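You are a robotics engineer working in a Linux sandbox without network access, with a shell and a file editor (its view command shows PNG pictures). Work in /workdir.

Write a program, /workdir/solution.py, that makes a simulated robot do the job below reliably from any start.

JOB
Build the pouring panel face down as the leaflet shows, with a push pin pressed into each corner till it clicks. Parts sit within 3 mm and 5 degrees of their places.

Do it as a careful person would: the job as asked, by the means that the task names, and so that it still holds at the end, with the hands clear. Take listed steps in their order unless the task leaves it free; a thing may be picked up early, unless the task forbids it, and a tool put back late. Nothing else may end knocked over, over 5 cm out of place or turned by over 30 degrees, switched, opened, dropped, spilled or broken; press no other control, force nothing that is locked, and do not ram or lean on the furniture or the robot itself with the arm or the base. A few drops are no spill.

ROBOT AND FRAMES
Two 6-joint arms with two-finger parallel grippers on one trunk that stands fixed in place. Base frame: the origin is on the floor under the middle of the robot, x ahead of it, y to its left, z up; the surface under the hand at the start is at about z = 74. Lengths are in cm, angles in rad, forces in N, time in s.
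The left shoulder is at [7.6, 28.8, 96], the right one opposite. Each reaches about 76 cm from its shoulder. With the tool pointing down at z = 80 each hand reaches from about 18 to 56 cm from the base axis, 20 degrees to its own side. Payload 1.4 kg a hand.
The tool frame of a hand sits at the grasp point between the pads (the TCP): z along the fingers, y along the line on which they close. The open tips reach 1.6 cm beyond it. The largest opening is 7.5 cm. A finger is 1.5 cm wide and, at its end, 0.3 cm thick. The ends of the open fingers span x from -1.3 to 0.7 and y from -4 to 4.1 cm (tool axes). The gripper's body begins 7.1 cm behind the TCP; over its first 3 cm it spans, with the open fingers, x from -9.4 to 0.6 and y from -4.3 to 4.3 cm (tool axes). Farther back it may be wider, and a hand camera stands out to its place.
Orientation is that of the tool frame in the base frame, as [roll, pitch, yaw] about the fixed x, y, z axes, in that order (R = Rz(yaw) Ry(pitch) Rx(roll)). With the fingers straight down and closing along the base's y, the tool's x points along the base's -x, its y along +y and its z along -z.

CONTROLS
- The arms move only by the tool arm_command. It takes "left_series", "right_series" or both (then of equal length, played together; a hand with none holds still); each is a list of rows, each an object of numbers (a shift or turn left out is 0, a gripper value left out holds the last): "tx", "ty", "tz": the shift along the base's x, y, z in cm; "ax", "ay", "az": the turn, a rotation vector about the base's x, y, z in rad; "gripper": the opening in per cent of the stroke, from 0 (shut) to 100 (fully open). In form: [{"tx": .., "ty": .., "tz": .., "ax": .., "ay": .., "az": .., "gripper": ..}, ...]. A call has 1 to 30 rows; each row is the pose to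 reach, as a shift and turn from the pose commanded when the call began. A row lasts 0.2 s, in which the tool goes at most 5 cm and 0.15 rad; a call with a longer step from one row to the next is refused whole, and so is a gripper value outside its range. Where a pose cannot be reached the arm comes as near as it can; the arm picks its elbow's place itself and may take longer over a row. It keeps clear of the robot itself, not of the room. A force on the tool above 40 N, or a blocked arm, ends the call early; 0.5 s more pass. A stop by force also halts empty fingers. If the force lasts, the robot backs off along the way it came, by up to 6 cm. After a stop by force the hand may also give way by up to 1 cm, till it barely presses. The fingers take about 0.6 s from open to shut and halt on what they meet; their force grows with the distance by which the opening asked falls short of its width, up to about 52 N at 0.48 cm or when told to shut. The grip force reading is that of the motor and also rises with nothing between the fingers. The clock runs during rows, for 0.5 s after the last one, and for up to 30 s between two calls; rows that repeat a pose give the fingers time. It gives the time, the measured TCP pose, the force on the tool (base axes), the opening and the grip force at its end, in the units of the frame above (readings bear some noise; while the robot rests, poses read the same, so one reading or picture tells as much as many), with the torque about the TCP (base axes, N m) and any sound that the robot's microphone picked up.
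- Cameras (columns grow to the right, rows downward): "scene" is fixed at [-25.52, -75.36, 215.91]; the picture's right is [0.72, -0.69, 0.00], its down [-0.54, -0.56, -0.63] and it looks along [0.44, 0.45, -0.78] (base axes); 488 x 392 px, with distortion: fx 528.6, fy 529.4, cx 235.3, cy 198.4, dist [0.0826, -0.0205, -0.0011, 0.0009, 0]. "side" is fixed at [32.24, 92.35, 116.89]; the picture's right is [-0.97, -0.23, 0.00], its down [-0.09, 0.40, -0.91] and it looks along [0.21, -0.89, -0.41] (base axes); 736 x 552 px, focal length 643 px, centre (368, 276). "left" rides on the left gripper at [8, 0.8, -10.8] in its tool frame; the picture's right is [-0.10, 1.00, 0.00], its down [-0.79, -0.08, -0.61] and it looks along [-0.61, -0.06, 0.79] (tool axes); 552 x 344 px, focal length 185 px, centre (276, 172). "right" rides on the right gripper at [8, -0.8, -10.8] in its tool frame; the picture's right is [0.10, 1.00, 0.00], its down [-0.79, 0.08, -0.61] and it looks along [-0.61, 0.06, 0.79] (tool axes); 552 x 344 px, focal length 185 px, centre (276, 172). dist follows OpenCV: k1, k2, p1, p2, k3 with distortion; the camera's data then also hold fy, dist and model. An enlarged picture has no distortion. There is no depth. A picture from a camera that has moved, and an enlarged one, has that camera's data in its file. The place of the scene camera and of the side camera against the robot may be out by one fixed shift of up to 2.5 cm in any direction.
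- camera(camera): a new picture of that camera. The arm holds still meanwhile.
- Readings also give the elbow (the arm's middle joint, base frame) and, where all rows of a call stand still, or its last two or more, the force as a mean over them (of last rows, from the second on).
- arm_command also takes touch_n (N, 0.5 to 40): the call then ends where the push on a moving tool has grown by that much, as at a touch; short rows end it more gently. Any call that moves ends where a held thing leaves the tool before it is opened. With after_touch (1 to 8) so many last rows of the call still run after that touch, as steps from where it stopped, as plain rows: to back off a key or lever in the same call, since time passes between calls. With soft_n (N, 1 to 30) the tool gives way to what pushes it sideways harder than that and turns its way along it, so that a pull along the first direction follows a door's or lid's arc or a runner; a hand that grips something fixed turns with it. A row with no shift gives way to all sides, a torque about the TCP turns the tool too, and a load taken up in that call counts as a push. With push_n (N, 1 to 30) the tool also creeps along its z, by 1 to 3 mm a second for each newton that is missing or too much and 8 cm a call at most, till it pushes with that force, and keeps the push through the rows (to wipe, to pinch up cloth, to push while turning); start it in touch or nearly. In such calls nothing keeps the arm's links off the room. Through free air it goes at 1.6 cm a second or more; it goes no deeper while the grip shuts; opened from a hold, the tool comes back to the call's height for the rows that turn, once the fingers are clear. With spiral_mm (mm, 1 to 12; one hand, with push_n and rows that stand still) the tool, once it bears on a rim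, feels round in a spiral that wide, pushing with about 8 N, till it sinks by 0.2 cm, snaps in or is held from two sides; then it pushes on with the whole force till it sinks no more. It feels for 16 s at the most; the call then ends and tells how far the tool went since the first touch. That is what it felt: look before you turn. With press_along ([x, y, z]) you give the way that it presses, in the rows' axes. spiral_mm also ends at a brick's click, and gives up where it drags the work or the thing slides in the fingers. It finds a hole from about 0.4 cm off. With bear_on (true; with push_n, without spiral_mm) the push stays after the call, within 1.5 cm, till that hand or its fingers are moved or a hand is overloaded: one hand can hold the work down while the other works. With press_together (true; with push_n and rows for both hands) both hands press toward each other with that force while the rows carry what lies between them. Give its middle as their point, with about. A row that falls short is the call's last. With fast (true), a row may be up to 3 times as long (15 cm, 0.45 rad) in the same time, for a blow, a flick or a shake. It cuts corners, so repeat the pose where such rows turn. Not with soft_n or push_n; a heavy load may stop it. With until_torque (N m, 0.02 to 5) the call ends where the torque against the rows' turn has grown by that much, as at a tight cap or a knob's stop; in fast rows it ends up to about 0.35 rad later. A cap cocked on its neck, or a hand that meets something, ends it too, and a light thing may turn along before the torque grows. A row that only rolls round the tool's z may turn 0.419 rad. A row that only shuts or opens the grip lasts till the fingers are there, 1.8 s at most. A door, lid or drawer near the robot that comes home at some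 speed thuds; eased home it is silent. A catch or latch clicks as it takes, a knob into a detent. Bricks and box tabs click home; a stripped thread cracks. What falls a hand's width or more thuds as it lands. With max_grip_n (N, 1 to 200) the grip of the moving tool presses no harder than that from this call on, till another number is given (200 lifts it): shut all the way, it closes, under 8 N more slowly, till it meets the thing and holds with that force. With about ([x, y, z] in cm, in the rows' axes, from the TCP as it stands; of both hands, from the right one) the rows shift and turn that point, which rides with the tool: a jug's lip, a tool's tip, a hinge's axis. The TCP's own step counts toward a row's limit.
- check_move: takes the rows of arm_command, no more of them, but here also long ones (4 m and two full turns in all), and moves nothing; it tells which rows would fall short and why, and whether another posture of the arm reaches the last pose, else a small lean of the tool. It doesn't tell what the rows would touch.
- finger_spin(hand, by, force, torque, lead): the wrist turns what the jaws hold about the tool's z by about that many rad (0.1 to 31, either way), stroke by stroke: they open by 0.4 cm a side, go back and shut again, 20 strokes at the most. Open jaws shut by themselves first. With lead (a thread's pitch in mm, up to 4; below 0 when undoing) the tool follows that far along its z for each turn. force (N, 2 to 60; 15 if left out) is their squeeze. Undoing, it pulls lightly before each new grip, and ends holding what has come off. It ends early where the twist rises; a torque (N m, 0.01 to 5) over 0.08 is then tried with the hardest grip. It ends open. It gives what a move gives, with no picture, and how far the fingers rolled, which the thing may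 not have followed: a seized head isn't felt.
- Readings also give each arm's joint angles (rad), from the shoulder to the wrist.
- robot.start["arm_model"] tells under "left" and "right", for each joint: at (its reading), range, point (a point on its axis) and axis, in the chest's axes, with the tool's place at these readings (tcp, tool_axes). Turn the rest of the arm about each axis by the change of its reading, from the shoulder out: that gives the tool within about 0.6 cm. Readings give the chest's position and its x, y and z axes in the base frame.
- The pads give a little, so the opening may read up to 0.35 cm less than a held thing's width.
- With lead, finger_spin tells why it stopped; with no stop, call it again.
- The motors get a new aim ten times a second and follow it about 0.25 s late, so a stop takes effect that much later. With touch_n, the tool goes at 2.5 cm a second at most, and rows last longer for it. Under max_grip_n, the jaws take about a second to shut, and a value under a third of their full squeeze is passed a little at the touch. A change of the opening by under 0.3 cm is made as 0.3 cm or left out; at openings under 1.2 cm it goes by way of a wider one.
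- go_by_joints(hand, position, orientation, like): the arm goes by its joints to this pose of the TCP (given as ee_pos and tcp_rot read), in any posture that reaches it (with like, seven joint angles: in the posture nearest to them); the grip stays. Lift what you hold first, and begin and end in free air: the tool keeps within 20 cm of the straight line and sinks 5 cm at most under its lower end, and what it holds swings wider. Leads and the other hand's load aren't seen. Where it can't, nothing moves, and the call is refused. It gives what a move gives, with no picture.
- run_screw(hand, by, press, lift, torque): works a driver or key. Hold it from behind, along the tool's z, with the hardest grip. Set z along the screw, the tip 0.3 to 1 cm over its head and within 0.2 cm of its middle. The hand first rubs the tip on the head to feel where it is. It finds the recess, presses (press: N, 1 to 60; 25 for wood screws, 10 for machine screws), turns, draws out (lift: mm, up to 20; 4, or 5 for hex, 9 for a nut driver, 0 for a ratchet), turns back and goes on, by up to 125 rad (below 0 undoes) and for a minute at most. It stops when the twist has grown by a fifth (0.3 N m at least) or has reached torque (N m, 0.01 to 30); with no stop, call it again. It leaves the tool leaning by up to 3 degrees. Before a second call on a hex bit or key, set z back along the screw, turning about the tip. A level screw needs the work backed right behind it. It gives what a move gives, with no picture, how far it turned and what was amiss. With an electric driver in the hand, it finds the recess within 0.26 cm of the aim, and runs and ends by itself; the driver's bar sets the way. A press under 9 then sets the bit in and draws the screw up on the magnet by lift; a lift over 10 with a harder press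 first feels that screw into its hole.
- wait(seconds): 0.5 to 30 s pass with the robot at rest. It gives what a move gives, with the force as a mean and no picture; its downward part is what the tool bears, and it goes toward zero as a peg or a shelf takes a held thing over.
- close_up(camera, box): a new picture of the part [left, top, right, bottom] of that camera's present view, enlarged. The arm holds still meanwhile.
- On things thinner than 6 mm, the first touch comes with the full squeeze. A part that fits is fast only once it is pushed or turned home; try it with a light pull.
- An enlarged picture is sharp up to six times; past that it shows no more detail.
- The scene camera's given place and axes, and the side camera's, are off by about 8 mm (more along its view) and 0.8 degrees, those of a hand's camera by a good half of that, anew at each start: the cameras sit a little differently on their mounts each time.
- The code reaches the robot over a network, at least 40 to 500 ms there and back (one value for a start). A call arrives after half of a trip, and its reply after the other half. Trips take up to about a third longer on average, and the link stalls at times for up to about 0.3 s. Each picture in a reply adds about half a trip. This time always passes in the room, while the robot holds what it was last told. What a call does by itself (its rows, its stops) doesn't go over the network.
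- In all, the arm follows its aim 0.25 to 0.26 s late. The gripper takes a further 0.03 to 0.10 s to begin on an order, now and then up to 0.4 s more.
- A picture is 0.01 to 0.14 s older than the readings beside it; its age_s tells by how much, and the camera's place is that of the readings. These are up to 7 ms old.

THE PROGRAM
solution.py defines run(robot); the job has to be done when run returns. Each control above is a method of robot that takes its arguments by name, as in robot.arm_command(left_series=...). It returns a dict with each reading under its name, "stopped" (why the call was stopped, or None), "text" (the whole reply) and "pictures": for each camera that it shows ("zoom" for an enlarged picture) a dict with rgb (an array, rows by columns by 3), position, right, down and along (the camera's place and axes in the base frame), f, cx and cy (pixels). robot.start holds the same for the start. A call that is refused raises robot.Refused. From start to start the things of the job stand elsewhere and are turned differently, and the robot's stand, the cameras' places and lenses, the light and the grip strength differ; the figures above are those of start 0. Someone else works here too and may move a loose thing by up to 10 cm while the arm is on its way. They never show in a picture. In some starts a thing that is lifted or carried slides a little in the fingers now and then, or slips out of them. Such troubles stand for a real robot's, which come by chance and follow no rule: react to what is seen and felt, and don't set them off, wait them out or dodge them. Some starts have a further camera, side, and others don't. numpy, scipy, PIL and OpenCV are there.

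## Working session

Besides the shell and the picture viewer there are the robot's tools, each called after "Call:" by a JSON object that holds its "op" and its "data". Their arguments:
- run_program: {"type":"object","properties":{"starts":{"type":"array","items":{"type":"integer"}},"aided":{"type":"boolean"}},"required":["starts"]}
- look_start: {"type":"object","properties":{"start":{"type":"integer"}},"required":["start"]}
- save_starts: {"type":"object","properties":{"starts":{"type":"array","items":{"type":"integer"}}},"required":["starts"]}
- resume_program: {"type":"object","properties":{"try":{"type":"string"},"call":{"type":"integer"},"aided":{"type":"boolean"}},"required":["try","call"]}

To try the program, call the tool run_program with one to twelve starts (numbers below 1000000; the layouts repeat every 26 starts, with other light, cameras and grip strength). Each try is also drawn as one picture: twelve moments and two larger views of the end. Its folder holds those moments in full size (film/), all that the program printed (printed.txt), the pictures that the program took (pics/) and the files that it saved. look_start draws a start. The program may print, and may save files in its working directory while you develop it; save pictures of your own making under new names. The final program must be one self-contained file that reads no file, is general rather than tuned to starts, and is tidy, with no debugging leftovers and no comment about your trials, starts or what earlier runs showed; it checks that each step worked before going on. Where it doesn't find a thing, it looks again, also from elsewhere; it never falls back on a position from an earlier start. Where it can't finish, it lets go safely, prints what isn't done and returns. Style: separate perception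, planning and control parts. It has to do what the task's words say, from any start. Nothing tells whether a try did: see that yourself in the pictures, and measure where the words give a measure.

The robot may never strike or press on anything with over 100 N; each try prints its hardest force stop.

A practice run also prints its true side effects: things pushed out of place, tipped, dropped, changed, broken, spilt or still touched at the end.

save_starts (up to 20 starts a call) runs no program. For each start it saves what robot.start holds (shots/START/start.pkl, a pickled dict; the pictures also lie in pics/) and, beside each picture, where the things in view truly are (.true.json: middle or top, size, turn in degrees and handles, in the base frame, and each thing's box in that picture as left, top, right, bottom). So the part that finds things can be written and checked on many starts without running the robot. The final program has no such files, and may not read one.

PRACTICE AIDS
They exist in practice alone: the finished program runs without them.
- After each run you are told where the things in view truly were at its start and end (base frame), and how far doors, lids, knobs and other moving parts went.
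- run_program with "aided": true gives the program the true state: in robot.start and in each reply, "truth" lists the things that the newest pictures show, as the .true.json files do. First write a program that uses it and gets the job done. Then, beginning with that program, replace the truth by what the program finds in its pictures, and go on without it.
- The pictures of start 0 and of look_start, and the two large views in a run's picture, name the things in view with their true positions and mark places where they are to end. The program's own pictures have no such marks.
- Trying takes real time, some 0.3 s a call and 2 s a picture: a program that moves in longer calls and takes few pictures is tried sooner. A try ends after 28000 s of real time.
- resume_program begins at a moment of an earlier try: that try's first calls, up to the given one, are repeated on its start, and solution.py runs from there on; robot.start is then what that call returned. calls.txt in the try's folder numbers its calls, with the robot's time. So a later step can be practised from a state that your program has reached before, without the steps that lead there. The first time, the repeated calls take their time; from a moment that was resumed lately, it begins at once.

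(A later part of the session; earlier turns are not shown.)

Call:
{"op": "run_program", "data": {"starts": [1], "aided": true}}

```text
start 1: the program ran to its end; ended at 7 s after 12 calls; force stops 0; side effects: none; picture: runs/004_start1/film.png
truly, at the start (base frame, cm): long bar middle [48.4, 22.4, 75.0], turned -1.0 degrees; short bar middle [46.9, -17.4, 75.0], turned 0.0 degrees; long bar middle [51.5, 27.5, 75.0], turned 4.0 degrees; short bar middle [45.7, -40.9, 75.0], turned 173.0 degrees; corner block middle [33.3, 48.3, 74.9], turned 162.0 degrees; corner block middle [42.6, 38.5, 74.9], turned 29.0 degrees; corner block middle [36.9, -29.3, 74.9], turned -94.0 degrees; corner block middle [46.3, -23.4, 74.9], turned 91.0 degrees; blue push pin middle [64.7, -9.6, 75.2], turned 160.0 degrees; blue push pin middle [31.9, -20.0, 75.2], turned 172.0 degrees; blue push pin middle [55.0, -26.6, 75.2], turned -48.0 degrees; blue push pin middle [65.9, -35.1, 75.2], turned 6.0 degrees; birch panel middle [47.0, 2.0, 75.9], turned -90.0 degrees
truly, at the end (base frame, cm): long bar middle [48.4, 22.4, 75.0], turned -1.0 degrees; short bar middle [46.9, -17.4, 75.0], turned 0.0 degrees; long bar middle [51.5, 27.5, 75.0], turned 4.0 degrees; short bar middle [45.7, -40.9, 75.0], turned 173.0 degrees; corner block middle [33.3, 48.3, 74.9], turned 162.0 degrees; corner block middle [42.6, 38.5, 74.9], turned 29.0 degrees; corner block middle [36.9, -29.3, 74.9], turned -94.0 degrees; corner block middle [46.3, -23.4, 74.9], turned 91.0 degrees; blue push pin middle [64.7, -9.6, 75.2], turned 160.0 degrees; blue push pin middle [31.9, -20.0, 75.2], turned 172.0 degrees; blue push pin middle [55.0, -26.6, 75.2], turned -48.0 degrees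; blue push pin middle [65.9, -35.1, 75.2], turned 6.0 degrees; birch panel middle [47.0, 2.0, 75.9], turned -90.0 degrees
01.9, 'cx': 108.6, 'cy': 750.7, 'age_s': 0.021, 'rgb': (552, 736, 3)}
5.02 times; it has an f, cx and cy of its own {'position': array([  4.92, -80.82, 113.7 ]), 'right': array([ 0.8626, -0.5059,  0.    ]), 'down': array([-0.1837, -0.3132, -0.9318]), 'along': array([ 0.4714,  0.8037, -0.3631]), 'f': 3729.0, 'cx': -394.8, 'cy': 531.9, 'age_s': 0.038, 'rgb': (552, 736, 3)}
2.45 times; it has an f, cx and cy of its own {'position': array([  4.92, -80.82, 113.7 ]), 'right': array([ 0.8626, -0.5059,  0.    ]), 'down': array([-0.1837, -0.3132, -0.9318]), 'along': array([ 0.4714,  0.8037, -0.3631]), 'f': 1823.1, 'cx': 461.2, 'cy': 241.7, 'age_s': 0.045, 'rgb': (552, 736, 3)}
4.60 times; it has an f, cx and cy of its own {'position': array([  4.92, -80.82, 113.7 ]), 'right': array([ 0.8626, -0.5059,  0.    ]), 'down': array([-0.1837, -0.3132, -0.9318]), 'along': array([ 0.4714,  0.8037, -0.3631]), 'f': 3418.3, 'cx': 197.8, 'cy': -248.4, 'age_s': 0.028, 'rgb': (552, 736, 3)}
3.20 times; it has an f, cx and cy of its own {'position': array([  4.92, -80.82, 113.7 ]), 'right': array([ 0.8626, -0.5059,  0.    ]), 'down': array([-0.1837, -0.3132, -0.9318]), 'along': array([ 0.4714,  0.8037, -0.3631]), 'f': 2377.9, 'cx': -262.4, 'cy': 55.2, 'age_s': 0.025, 'rgb': (552, 736, 3)}
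3.07 times; it has an f, cx and cy of its own {'position': array([  4.92, -80.82, 113.7 ]), 'right': array([ 0.8626, -0.5059,  0.    ]), 'down': array([-0.1837, -0.3132, -0.9318]), 'along': array([ 0.4714,  0.8037, -0.3631]), 'f': 2278.8, 'cx': -159.5, 'cy': -272.9, 'age_s': 0.022, 'rgb': (552, 736, 3)}
9.20 times; it has an f, cx and cy of its own {'position': array([  4.92, -80.82, 113.7 ]), 'right': array([ 0.8626, -0.5059,  0.    ]), 'down': array([-0.1837, -0.3132, -0.9318]), 'along': array([ 0.4714,  0.8037, -0.3631]), 'f': 6836.5, 'cx': 1085.6, 'cy': -772.8, 'age_s': 0.019, 'rgb': (552, 736, 3)}
6.49 times; it has an f, cx and cy of its own {'position': array([  4.92, -80.82, 113.7 ]), 'right': array([ 0.8626, -0.5059,  0.    ]), 'down': array([-0.1837, -0.3132, -0.9318]), 'along': array([ 0.4714,  0.8037, -0.3631]), 'f': 4825.8, 'cx': 1264.2, 'cy': 461.1, 'age_s': 0.016, 'rgb': (552, 736, 3)}
2.21 times; it has an f, cx and cy of its own {'position': array([  6.52, -66.32, 195.27]), 'right': array([ 0.8488, -0.5287,  0.    ]), 'down': array([-0.448 , -0.7192, -0.5311]), 'along': array([ 0.2808,  0.4508, -0.8473]), 'f': 1165.7, 'cx': 69.7, 'cy': 431.6, 'age_s': 0.035, 'rgb': (392, 488, 3)}
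```

```bash
cd /workdir; ls runs/004_start1 runs/004_start1/*; cat runs/004_start1/calls.txt
```

```text
runs/004_start1/calls.txt
runs/004_start1/film.png
runs/004_start1/printed.txt
runs/004_start1/solution.py

runs/004_start1:
calls.txt
film
film.png
pics
printed.txt
solution.py

runs/004_start1/film:
00_0s.png
01_0s.png
02_0s.png
03_5s.png
04_5s.png
05_5s.png
06_5s.png
07_5s.png
08_5s.png
09_7s.png
10_7s.png
11_7s.png

runs/004_start1/pics:
000_left.json
000_left.png
000_right.json
000_right.png
000_scene.json
000_scene.png
000_side.json
000_side.png
001_zoom.json
001_zoom.png
002_zoom.json
002_zoom.png
003_zoom.json
003_zoom.png
004_zoom.json
004_zoom.png
005_zoom.json
005_zoom.png
006_zoom.json
006_zoom.png
007_zoom.json
007_zoom.png
008_zoom.json
008_zoom.png
009_zoom.json
009_zoom.png
010_zoom.json
010_zoom.png
012_zoom.json
012_zoom.png
013_zoom.json
013_zoom.png
1 0.2 s close_up
2 0.8 s close_up
3 1.4 s close_up
4 1.9 s close_up
5 2.4 s close_up
6 3.0 s close_up
7 3.5 s close_up
8 4.1 s close_up
9 4.7 s close_up
10 5.2 s close_up
11 5.8 s close_up
12 6.3 s close_up
```

View /workdir/runs/004_start1/film.png

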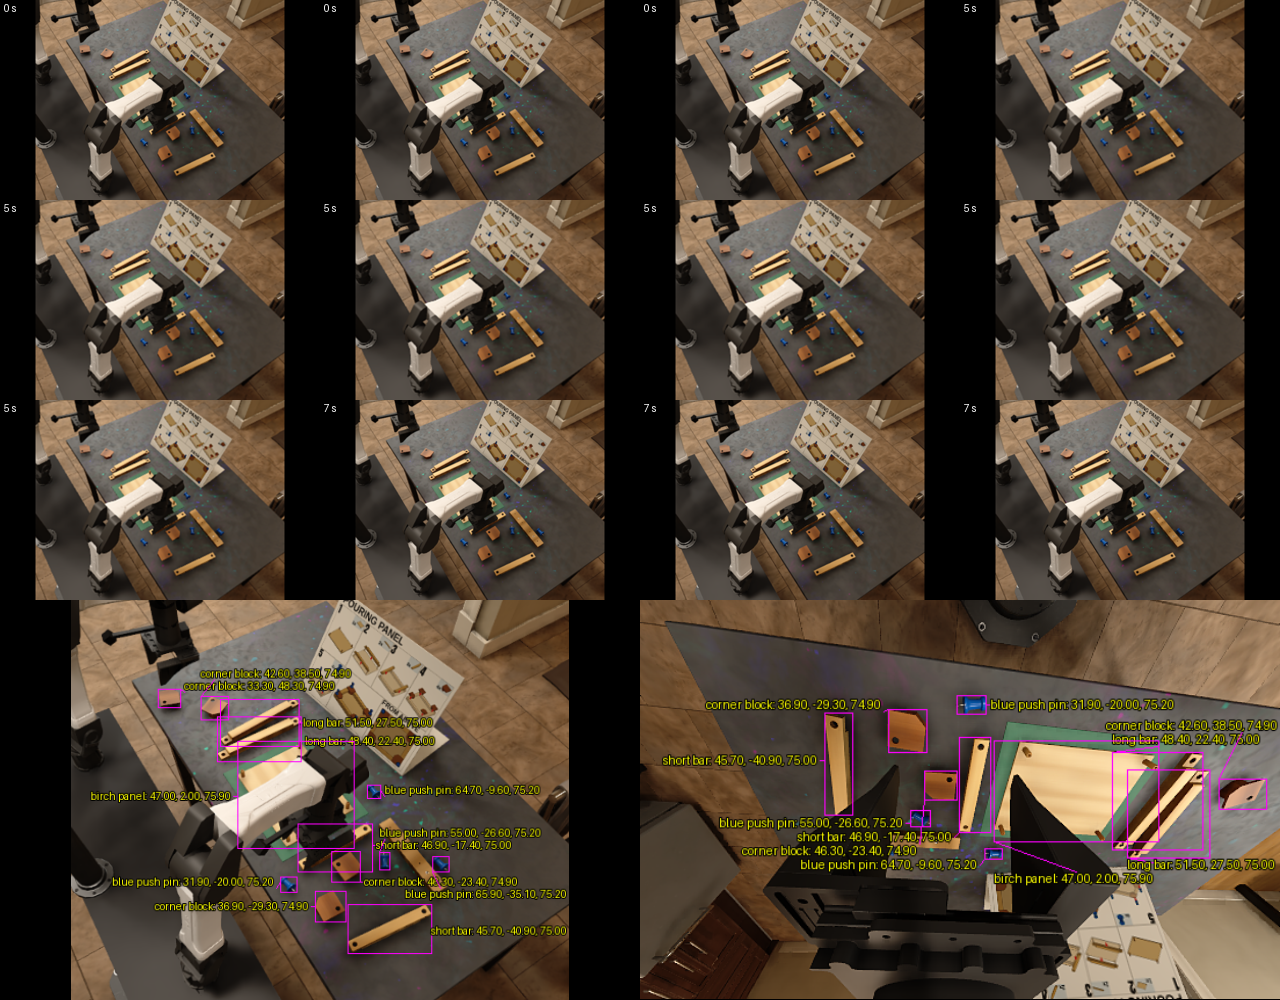

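View /workdir/runs/004_start1/pics/001_zoom.png

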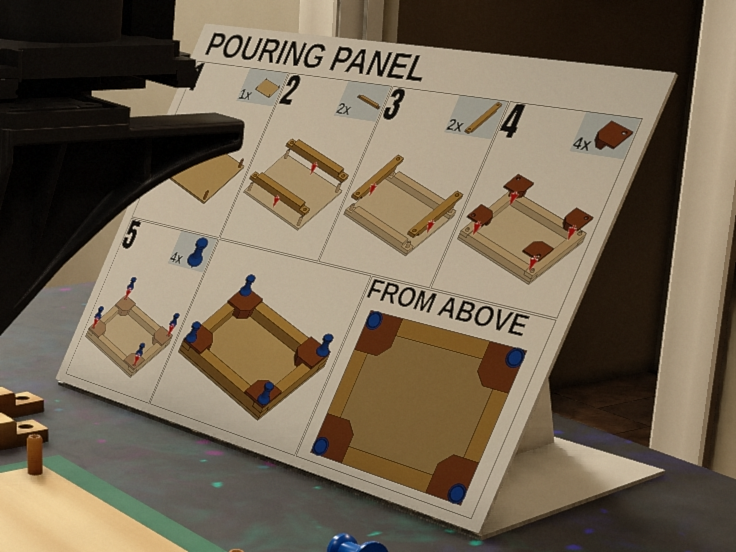

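View /workdir/runs/004_start1/pics/003_zoom.png

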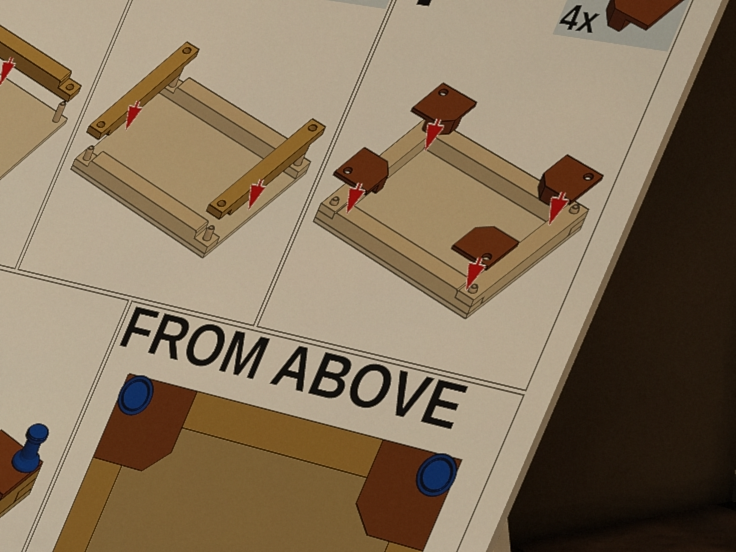

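View /workdir/runs/004_start1/pics/004_zoom.png

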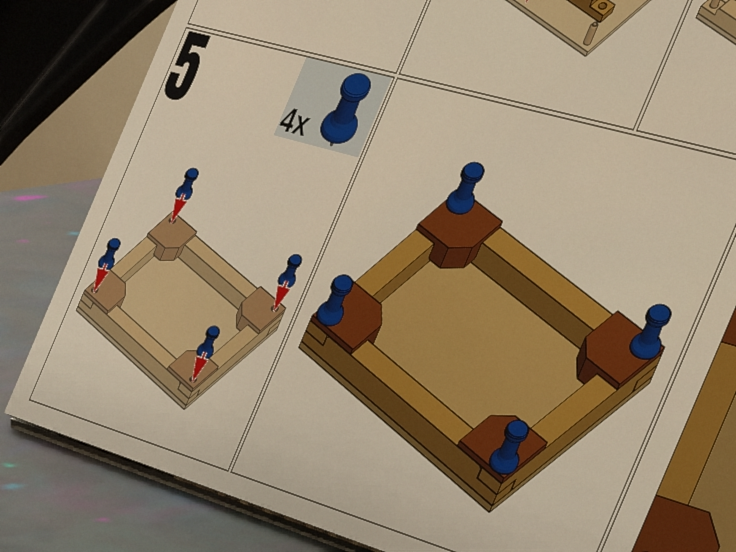

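View /workdir/runs/004_start1/pics/005_zoom.png

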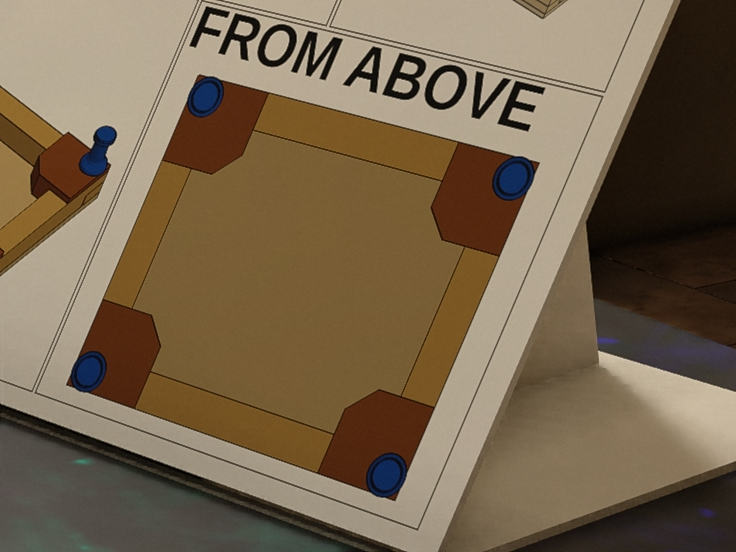

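View /workdir/runs/004_start1/pics/006_zoom.png

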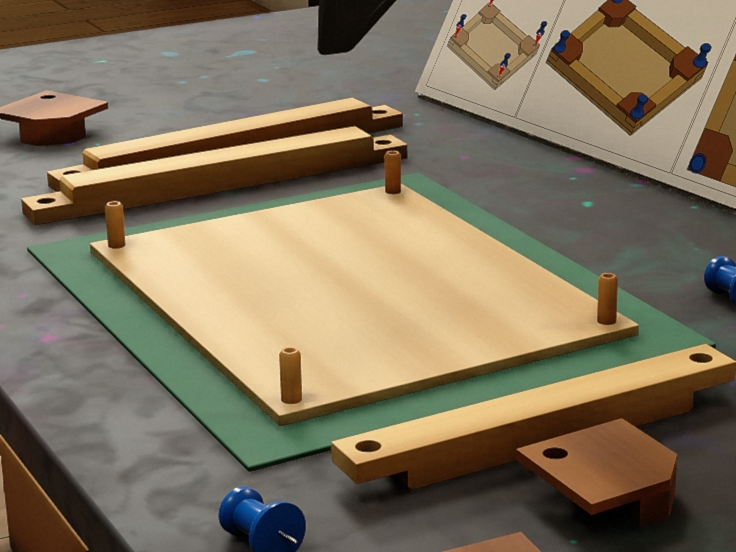

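View /workdir/runs/004_start1/pics/007_zoom.png

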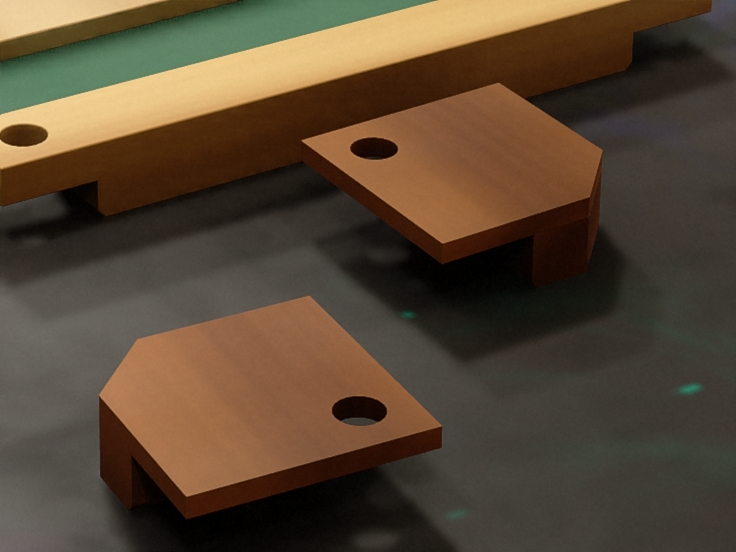

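View /workdir/runs/004_start1/pics/008_zoom.png

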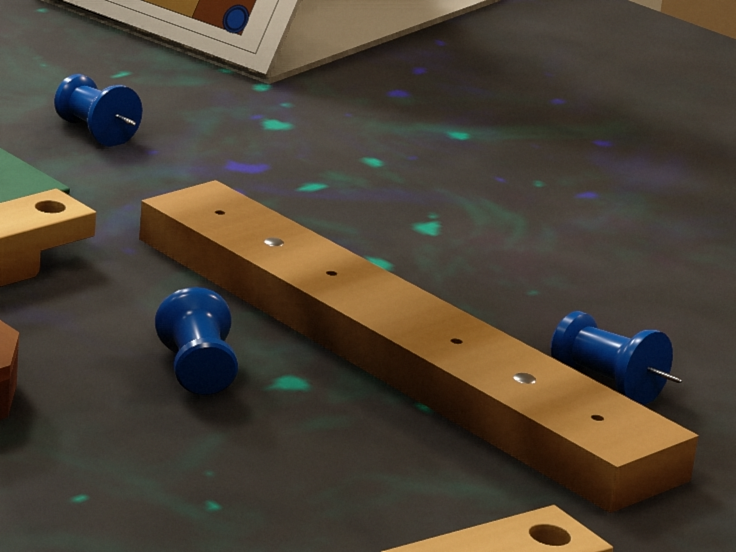

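View /workdir/runs/004_start1/pics/010_zoom.png

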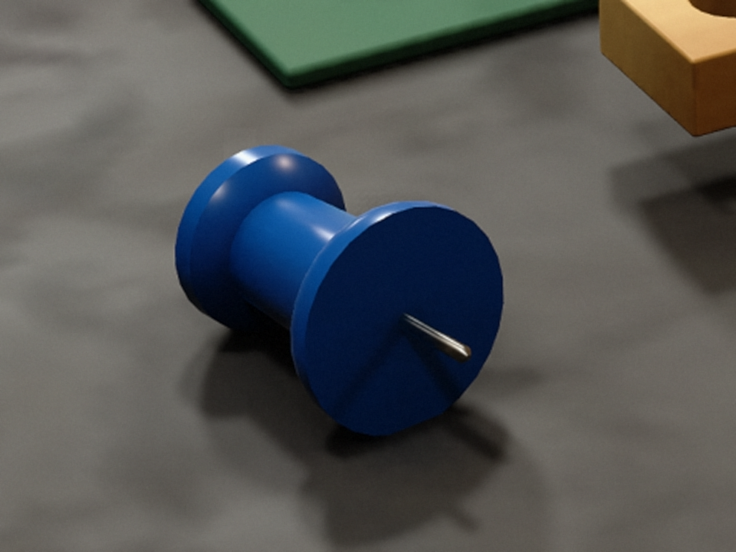

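```bash
cd /workdir; mkdir -p dev tmp; cat > dev/mont.py <<'E'
import sys,cv2,numpy as np
def mont(files,cols,out,w=None,labels=None):
    ims=[cv2.imread(f) if isinstance(f,str) else f for f in files]
    h0,w0=ims[0].shape[:2]
    w=w or w0; h=int(h0*w/w0)
    ims=[cv2.resize(i,(w,h),interpolation=cv2.INTER_AREA if i.shape[1]>w else cv2.INTER_CUBIC) for i in ims]
    if labels:
        for i,l in zip(ims,labels): cv2.putText(i,str(l),(4,16),0,0.5,(0,255,255),1)
    while len(ims)%cols: ims.append(np.zeros_like(ims[0]))
    cv2.imwrite(out,np.vstack([np.hstack(ims[i:i+cols]) for i in range(0,len(ims),cols)]))
if __name__=='__main__':
    fs=sys.argv[4:]
    mont(fs,int(sys.argv[2]),sys.argv[1],int(sys.argv[3]) or None,[f.split('/')[-1][:-4] if 'shots' not in f else f.split('/')[1] for f in fs])
E
python3 dev/mont.py tmp/a.png 4 0 $(for s in 2 3 4 5 6 7 8 9 10 12 13 14; do echo shots/$s/pics/000_scene.png; done)
python3 dev/mont.py tmp/b.png 3 0 $(for s in 2 3 5 6 8 12 14 17 19 20 22 24; do echo shots/$s/pics/000_right.png; done)
```

```text
(no output)
```

View /workdir/tmp/a.png

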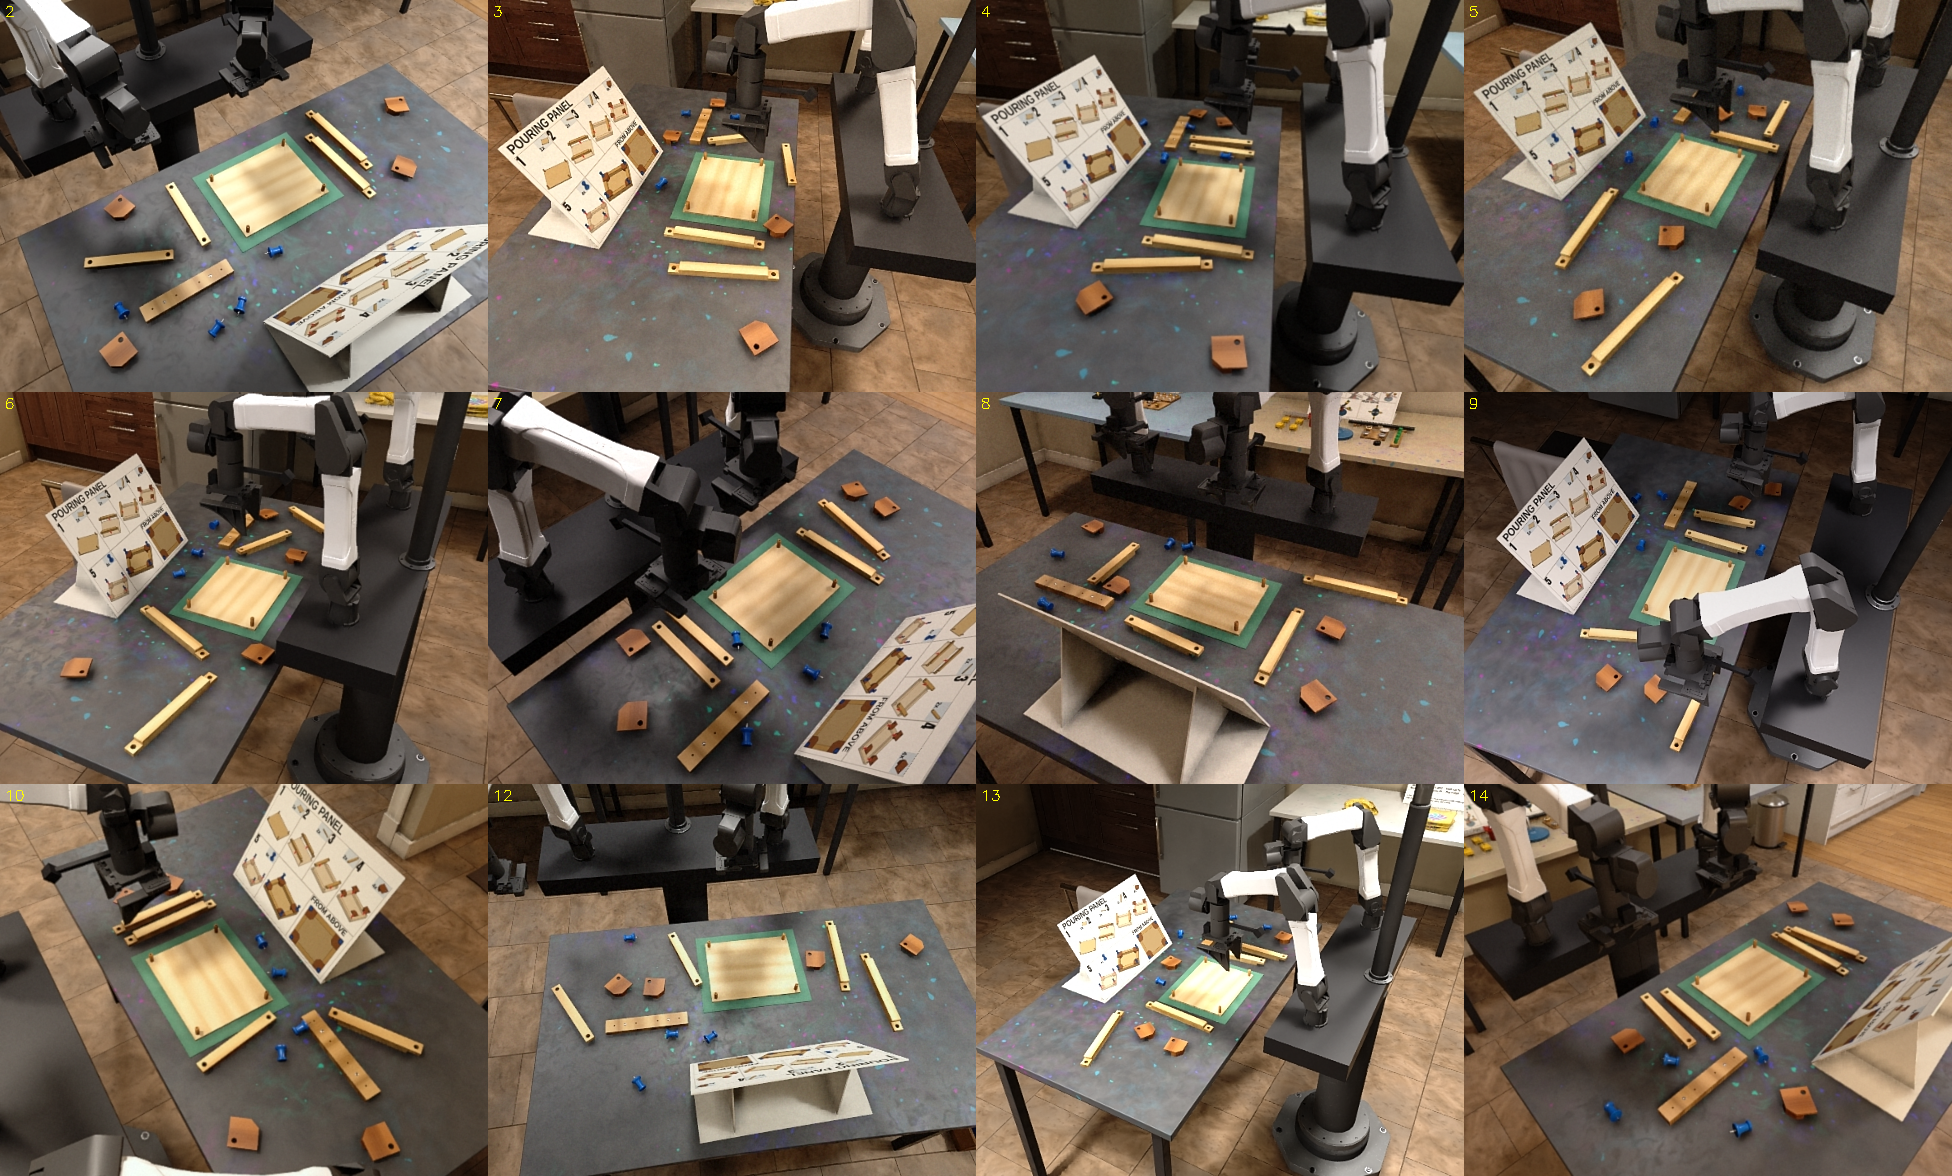

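View /workdir/tmp/b.png

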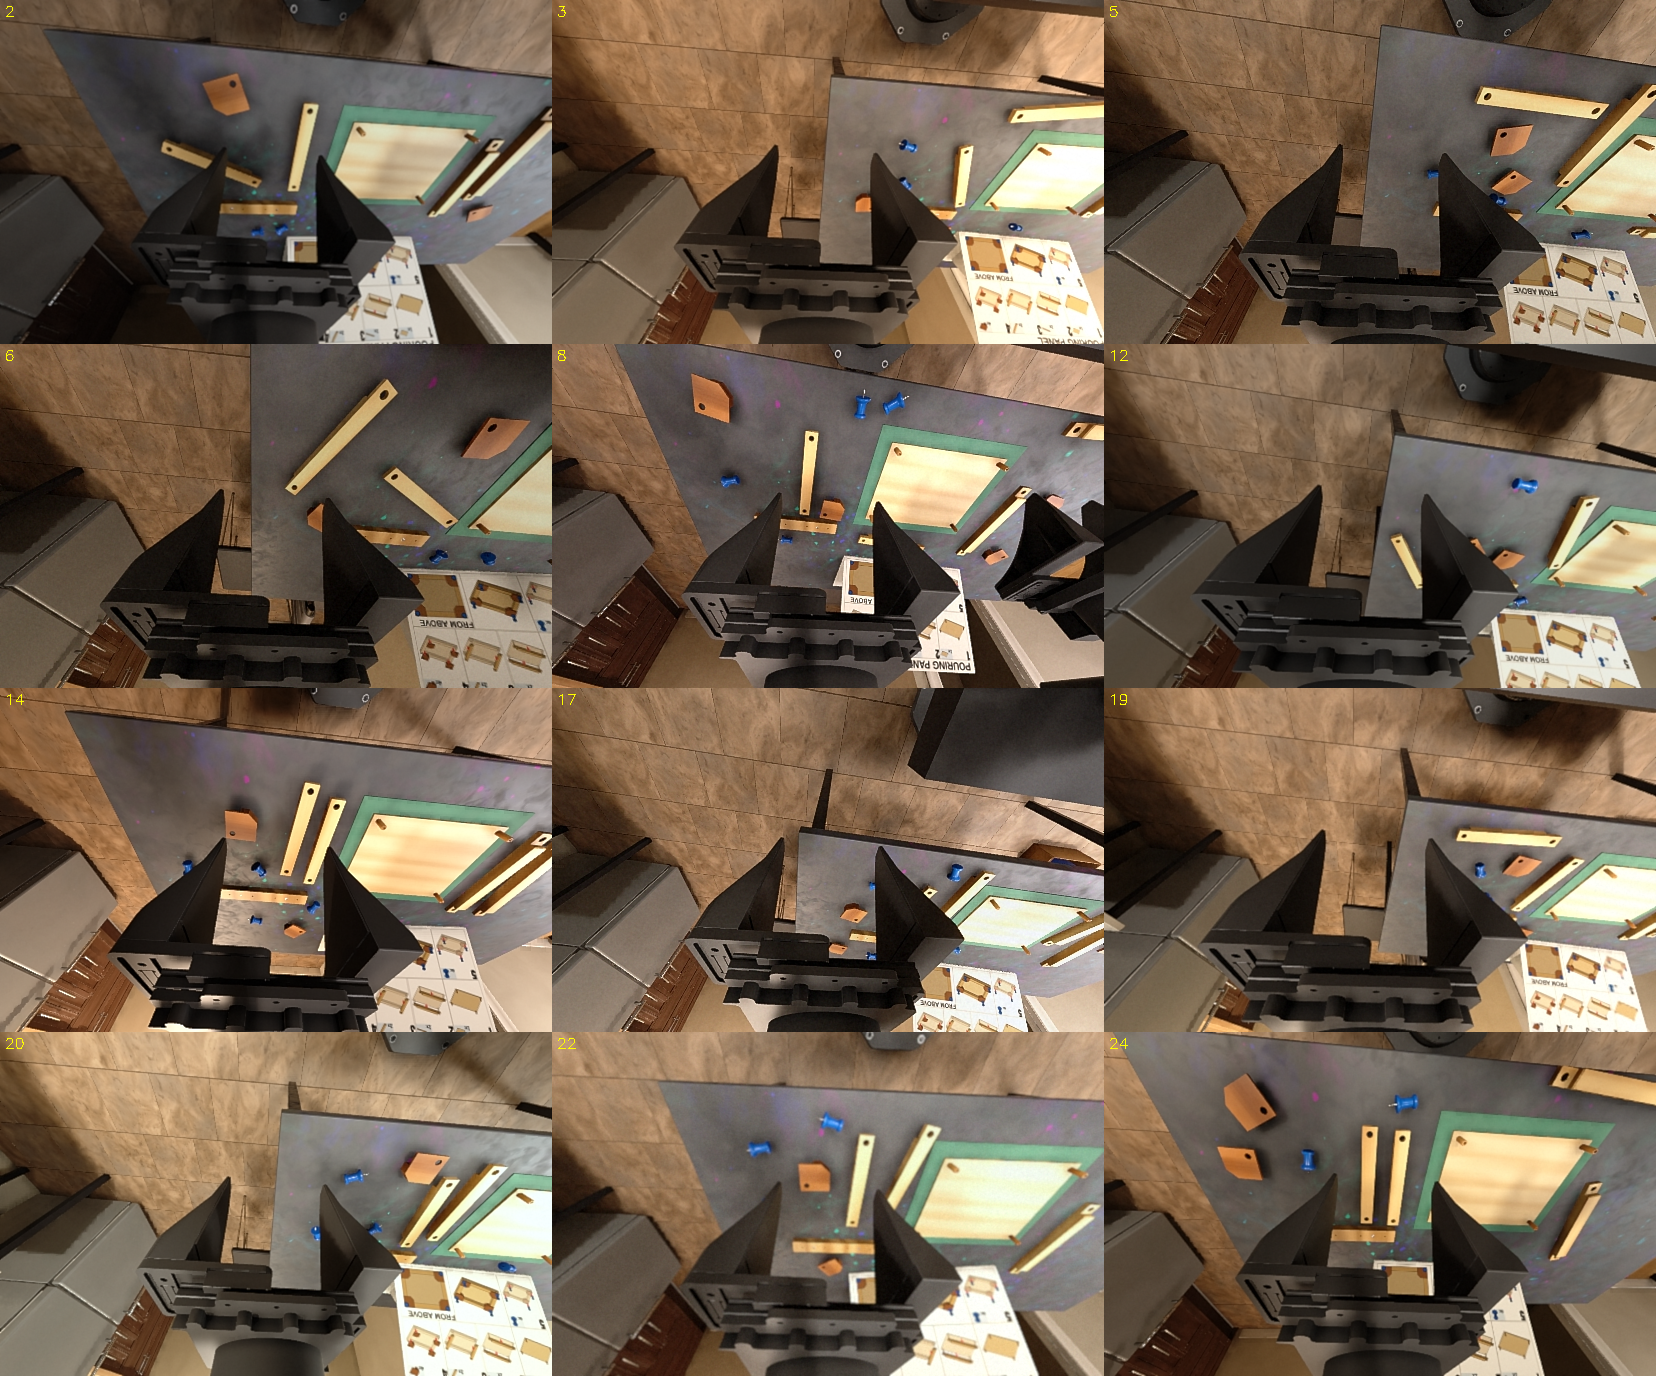

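```bash
cd /workdir; cat > solution.py <<'E'
import numpy as np, time, os, sys
def show(r,tag):
    print('##',tag); print(r['text']); print(list(r.get('pictures',{})), r['stopped'], [k for k in r])
def run(robot):
    print(os.getcwd(), os.listdir('.'), sys.path, os.path.exists('/workdir/dev'), [m for m in dir(robot) if not m.startswith('_')])
    t=time.time()
    r=robot.arm_command(left_series=[{'tx':1*i,'ty':-2*i,'tz':-1*i} for i in range(1,6)]); show(r,'move'); print(time.time()-t)
    r=robot.wait(seconds=1); show(r,'wait'); print(time.time()-t)
    r=robot.check_move(left_series=[{'tx':20},{'tx':30},{'tx':45,'ay':-0.7}]); show(r,'check'); print(time.time()-t)
    r=robot.go_by_joints(hand='left',position=[45,15,86],orientation=[3.14159,0,3.14159]); show(r,'gbj'); print(time.time()-t)
    r=robot.camera(camera='left'); show(r,'cam'); print(time.time()-t)
    def p(r): return r['left_ee_pos'],r['left_tcp_rot'],r['left_force'],r['left_joint angles'],r['clock']
    for k in ('tx','ty','tz'):
      for s in (1,-1):
        for i in range(6):
            r=robot.arm_command(left_series=[{k:0.15*s}]); print(k,s,*p(r))
    print(time.time()-t)
    r=robot.close_up(camera='left',box=[138,86,414,258]); show(r,'zoom'); print(time.time()-t, {k:(v.shape if k=='rgb' else v) for k,v in r['pictures']['zoom'].items()})
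    r=robot.arm_command(left_series=[{'gripper':0}]); show(r,'shut')
    r=robot.arm_command(left_series=[{'tz':-0.5*i} for i in range(1,31)],touch_n=5); show(r,'touch')
    r=robot.arm_command(left_series=[{'tz':0}]); show(r,'still')
    r=robot.arm_command(left_series=[{'tz':3}]); show(r,'up')
    r=robot.camera(camera='left')
E
```

```text
(no output)
```

Call:
{"op": "run_program", "data": {"starts": [0], "aided": true}}

```text
start 0: the program ran to its end; ended at 40 s after 47 calls; force stops 0; side effects: none; picture: runs/005_start0/film.png
truly, at the start (base frame, cm): long bar middle [48.2, 25.6, 75.0], turned -2.0 degrees; short bar middle [46.8, -15.7, 75.0], turned -10.0 degrees; long bar middle [31.2, 22.4, 75.0], turned -84.0 degrees; short bar middle [42.4, -22.8, 75.0], turned 173.0 degrees; corner block middle [40.2, 48.9, 74.9], turned -85.0 degrees; corner block middle [48.1, 35.8, 74.9], turned 115.0 degrees; corner block middle [40.4, -34.1, 74.9], turned 173.0 degrees; corner block middle [63.6, -6.9, 74.9], turned -136.0 degrees; blue push pin middle [80.3, -24.5, 75.2], turned 36.0 degrees; blue push pin middle [49.7, -37.0, 75.2], turned -102.0 degrees; blue push pin middle [62.1, -37.1, 75.2], turned -127.0 degrees; blue push pin middle [50.1, -29.1, 75.2], turned -92.0 degrees; birch panel middle [47.0, 7.0, 75.9], turned -90.0 degrees
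truly, at the end (base frame, cm): long bar middle [48.2, 25.6, 75.0], turned -2.0 degrees; short bar middle [46.8, -15.7, 75.0], turned -10.0 degrees; long bar middle [31.2, 22.4, 75.0], turned -84.0 degrees; short bar middle [42.4, -22.8, 75.0], turned 173.0 degrees; corner block middle [40.2, 48.9, 74.9], turned -85.0 degrees; corner block middle [48.1, 35.8, 74.9], turned 115.0 degrees; corner block middle [40.4, -34.1, 74.9], turned 173.0 degrees; corner block middle [63.6, -6.9, 74.9], turned -136.0 degrees; blue push pin middle [80.3, -24.5, 75.2], turned 36.0 degrees; blue push pin middle [49.7, -37.0, 75.2], turned -102.0 degrees; blue push pin middle [62.1, -37.1, 75.2], turned -127.0 degrees; blue push pin middle [50.1, -29.1, 75.2], turned -92.0 degrees; birch panel middle [47.0, 7.0, 75.9], turned -90.0 degrees; panel leaflet middle [81.8, 17.1, 87.3], turned -99.0 degrees
2 (left hand)', 'truth', 'pictures']
## still
clock: 38.9
left_ee_pos: [45.26, 14.95, 76.53]
left_tcp_rot: [-3.141, 0.01, 3.14]
left_force: [0.8, 0.4, -0.6]
left_mean force: [0.12, 0.21, 0.39]
left_ft_torque: [-0.01, 0.0, -0.01]
left_finger_gap: 0.0
left_finger_force: 39.5
left_joint angles: [0.333, 0.935, 0.0, 1.328, 0.869, 1.574, 0.33]
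left_elbow: [27.99, 22.4, 111.62]
right_ee_pos: [31.94, -23.21, 95.71]
right_tcp_rot: [3.133, 0.003, 3.14]
right_force: [0.5, 0.0, 0.3]
right_mean force: [-0.02, 0.02, -0.45]
right_ft_torque: [0.02, 0.0, 0.01]
right_finger_gap: 7.49
right_finger_force: 0.1
right_joint angles: [0.216, 0.145, 0.0, 1.759, 1.23, 1.564, 0.22]
right_elbow: [11.72, -28.71, 122.1]
left joints allow a turn about the tool's z of: [2.443, -1.745]
chest position: [0.01, 0.01, 96.0]
chest axes: [[1.0, 0.0, 0.0], [0.0, 1.0, 0.0], [0.0, 0.0, 1.0]]
[] None ['stopped', 'text', 'clock', 'left_ee_pos', 'left_tcp_rot', 'left_force', 'left_mean force', 'left_ft_torque', 'left_finger_gap', 'left_finger_force', 'left_joint angles', 'left_elbow', 'right_ee_pos', 'right_tcp_rot', 'right_force', 'right_mean force', 'right_ft_torque', 'right_finger_gap', 'right_finger_force', 'right_joint angles', 'right_elbow', "left joints allow a turn about the tool's z of", 'chest position', 'chest axes', 'truth', 'pictures']
## up
clock: 39.7
left_ee_pos: [44.9, 15.15, 78.76]
left_tcp_rot: [3.134, -0.011, 3.14]
left_force: [-2.3, 1.0, -1.5]
left_ft_torque: [-0.01, -0.03, -0.01]
left_finger_gap: 0.0
left_finger_force: 39.9
left_joint angles: [0.332, 0.904, 0.0, 1.297, 0.953, 1.574, 0.33]
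left_elbow: [27.5, 22.62, 112.31]
right_ee_pos: [31.94, -23.21, 95.71]
right_tcp_rot: [3.133, 0.003, 3.14]
right_force: [0.1, 1.1, 0.2]
right_ft_torque: [0.02, 0.02, 0.02]
right_finger_gap: 7.49
right_finger_force: 0.1
right_joint angles: [0.216, 0.145, 0.0, 1.759, 1.23, 1.564, 0.22]
right_elbow: [11.72, -28.71, 122.1]
left joints allow a turn about the tool's z of: [2.443, -1.745]
chest position: [0.01, 0.01, 96.0]
chest axes: [[1.0, 0.0, 0.0], [0.0, 1.0, 0.0], [0.0, 0.0, 1.0]]
[] None ['stopped', 'text', 'clock', 'left_ee_pos', 'left_tcp_rot', 'left_force', 'left_ft_torque', 'left_finger_gap', 'left_finger_force', 'left_joint angles', 'left_elbow', 'right_ee_pos', 'right_tcp_rot', 'right_force', 'right_ft_torque', 'right_finger_gap', 'right_finger_force', 'right_joint angles', 'right_elbow', "left joints allow a turn about the tool's z of", 'chest position', 'chest axes', 'truth', 'pictures']
```

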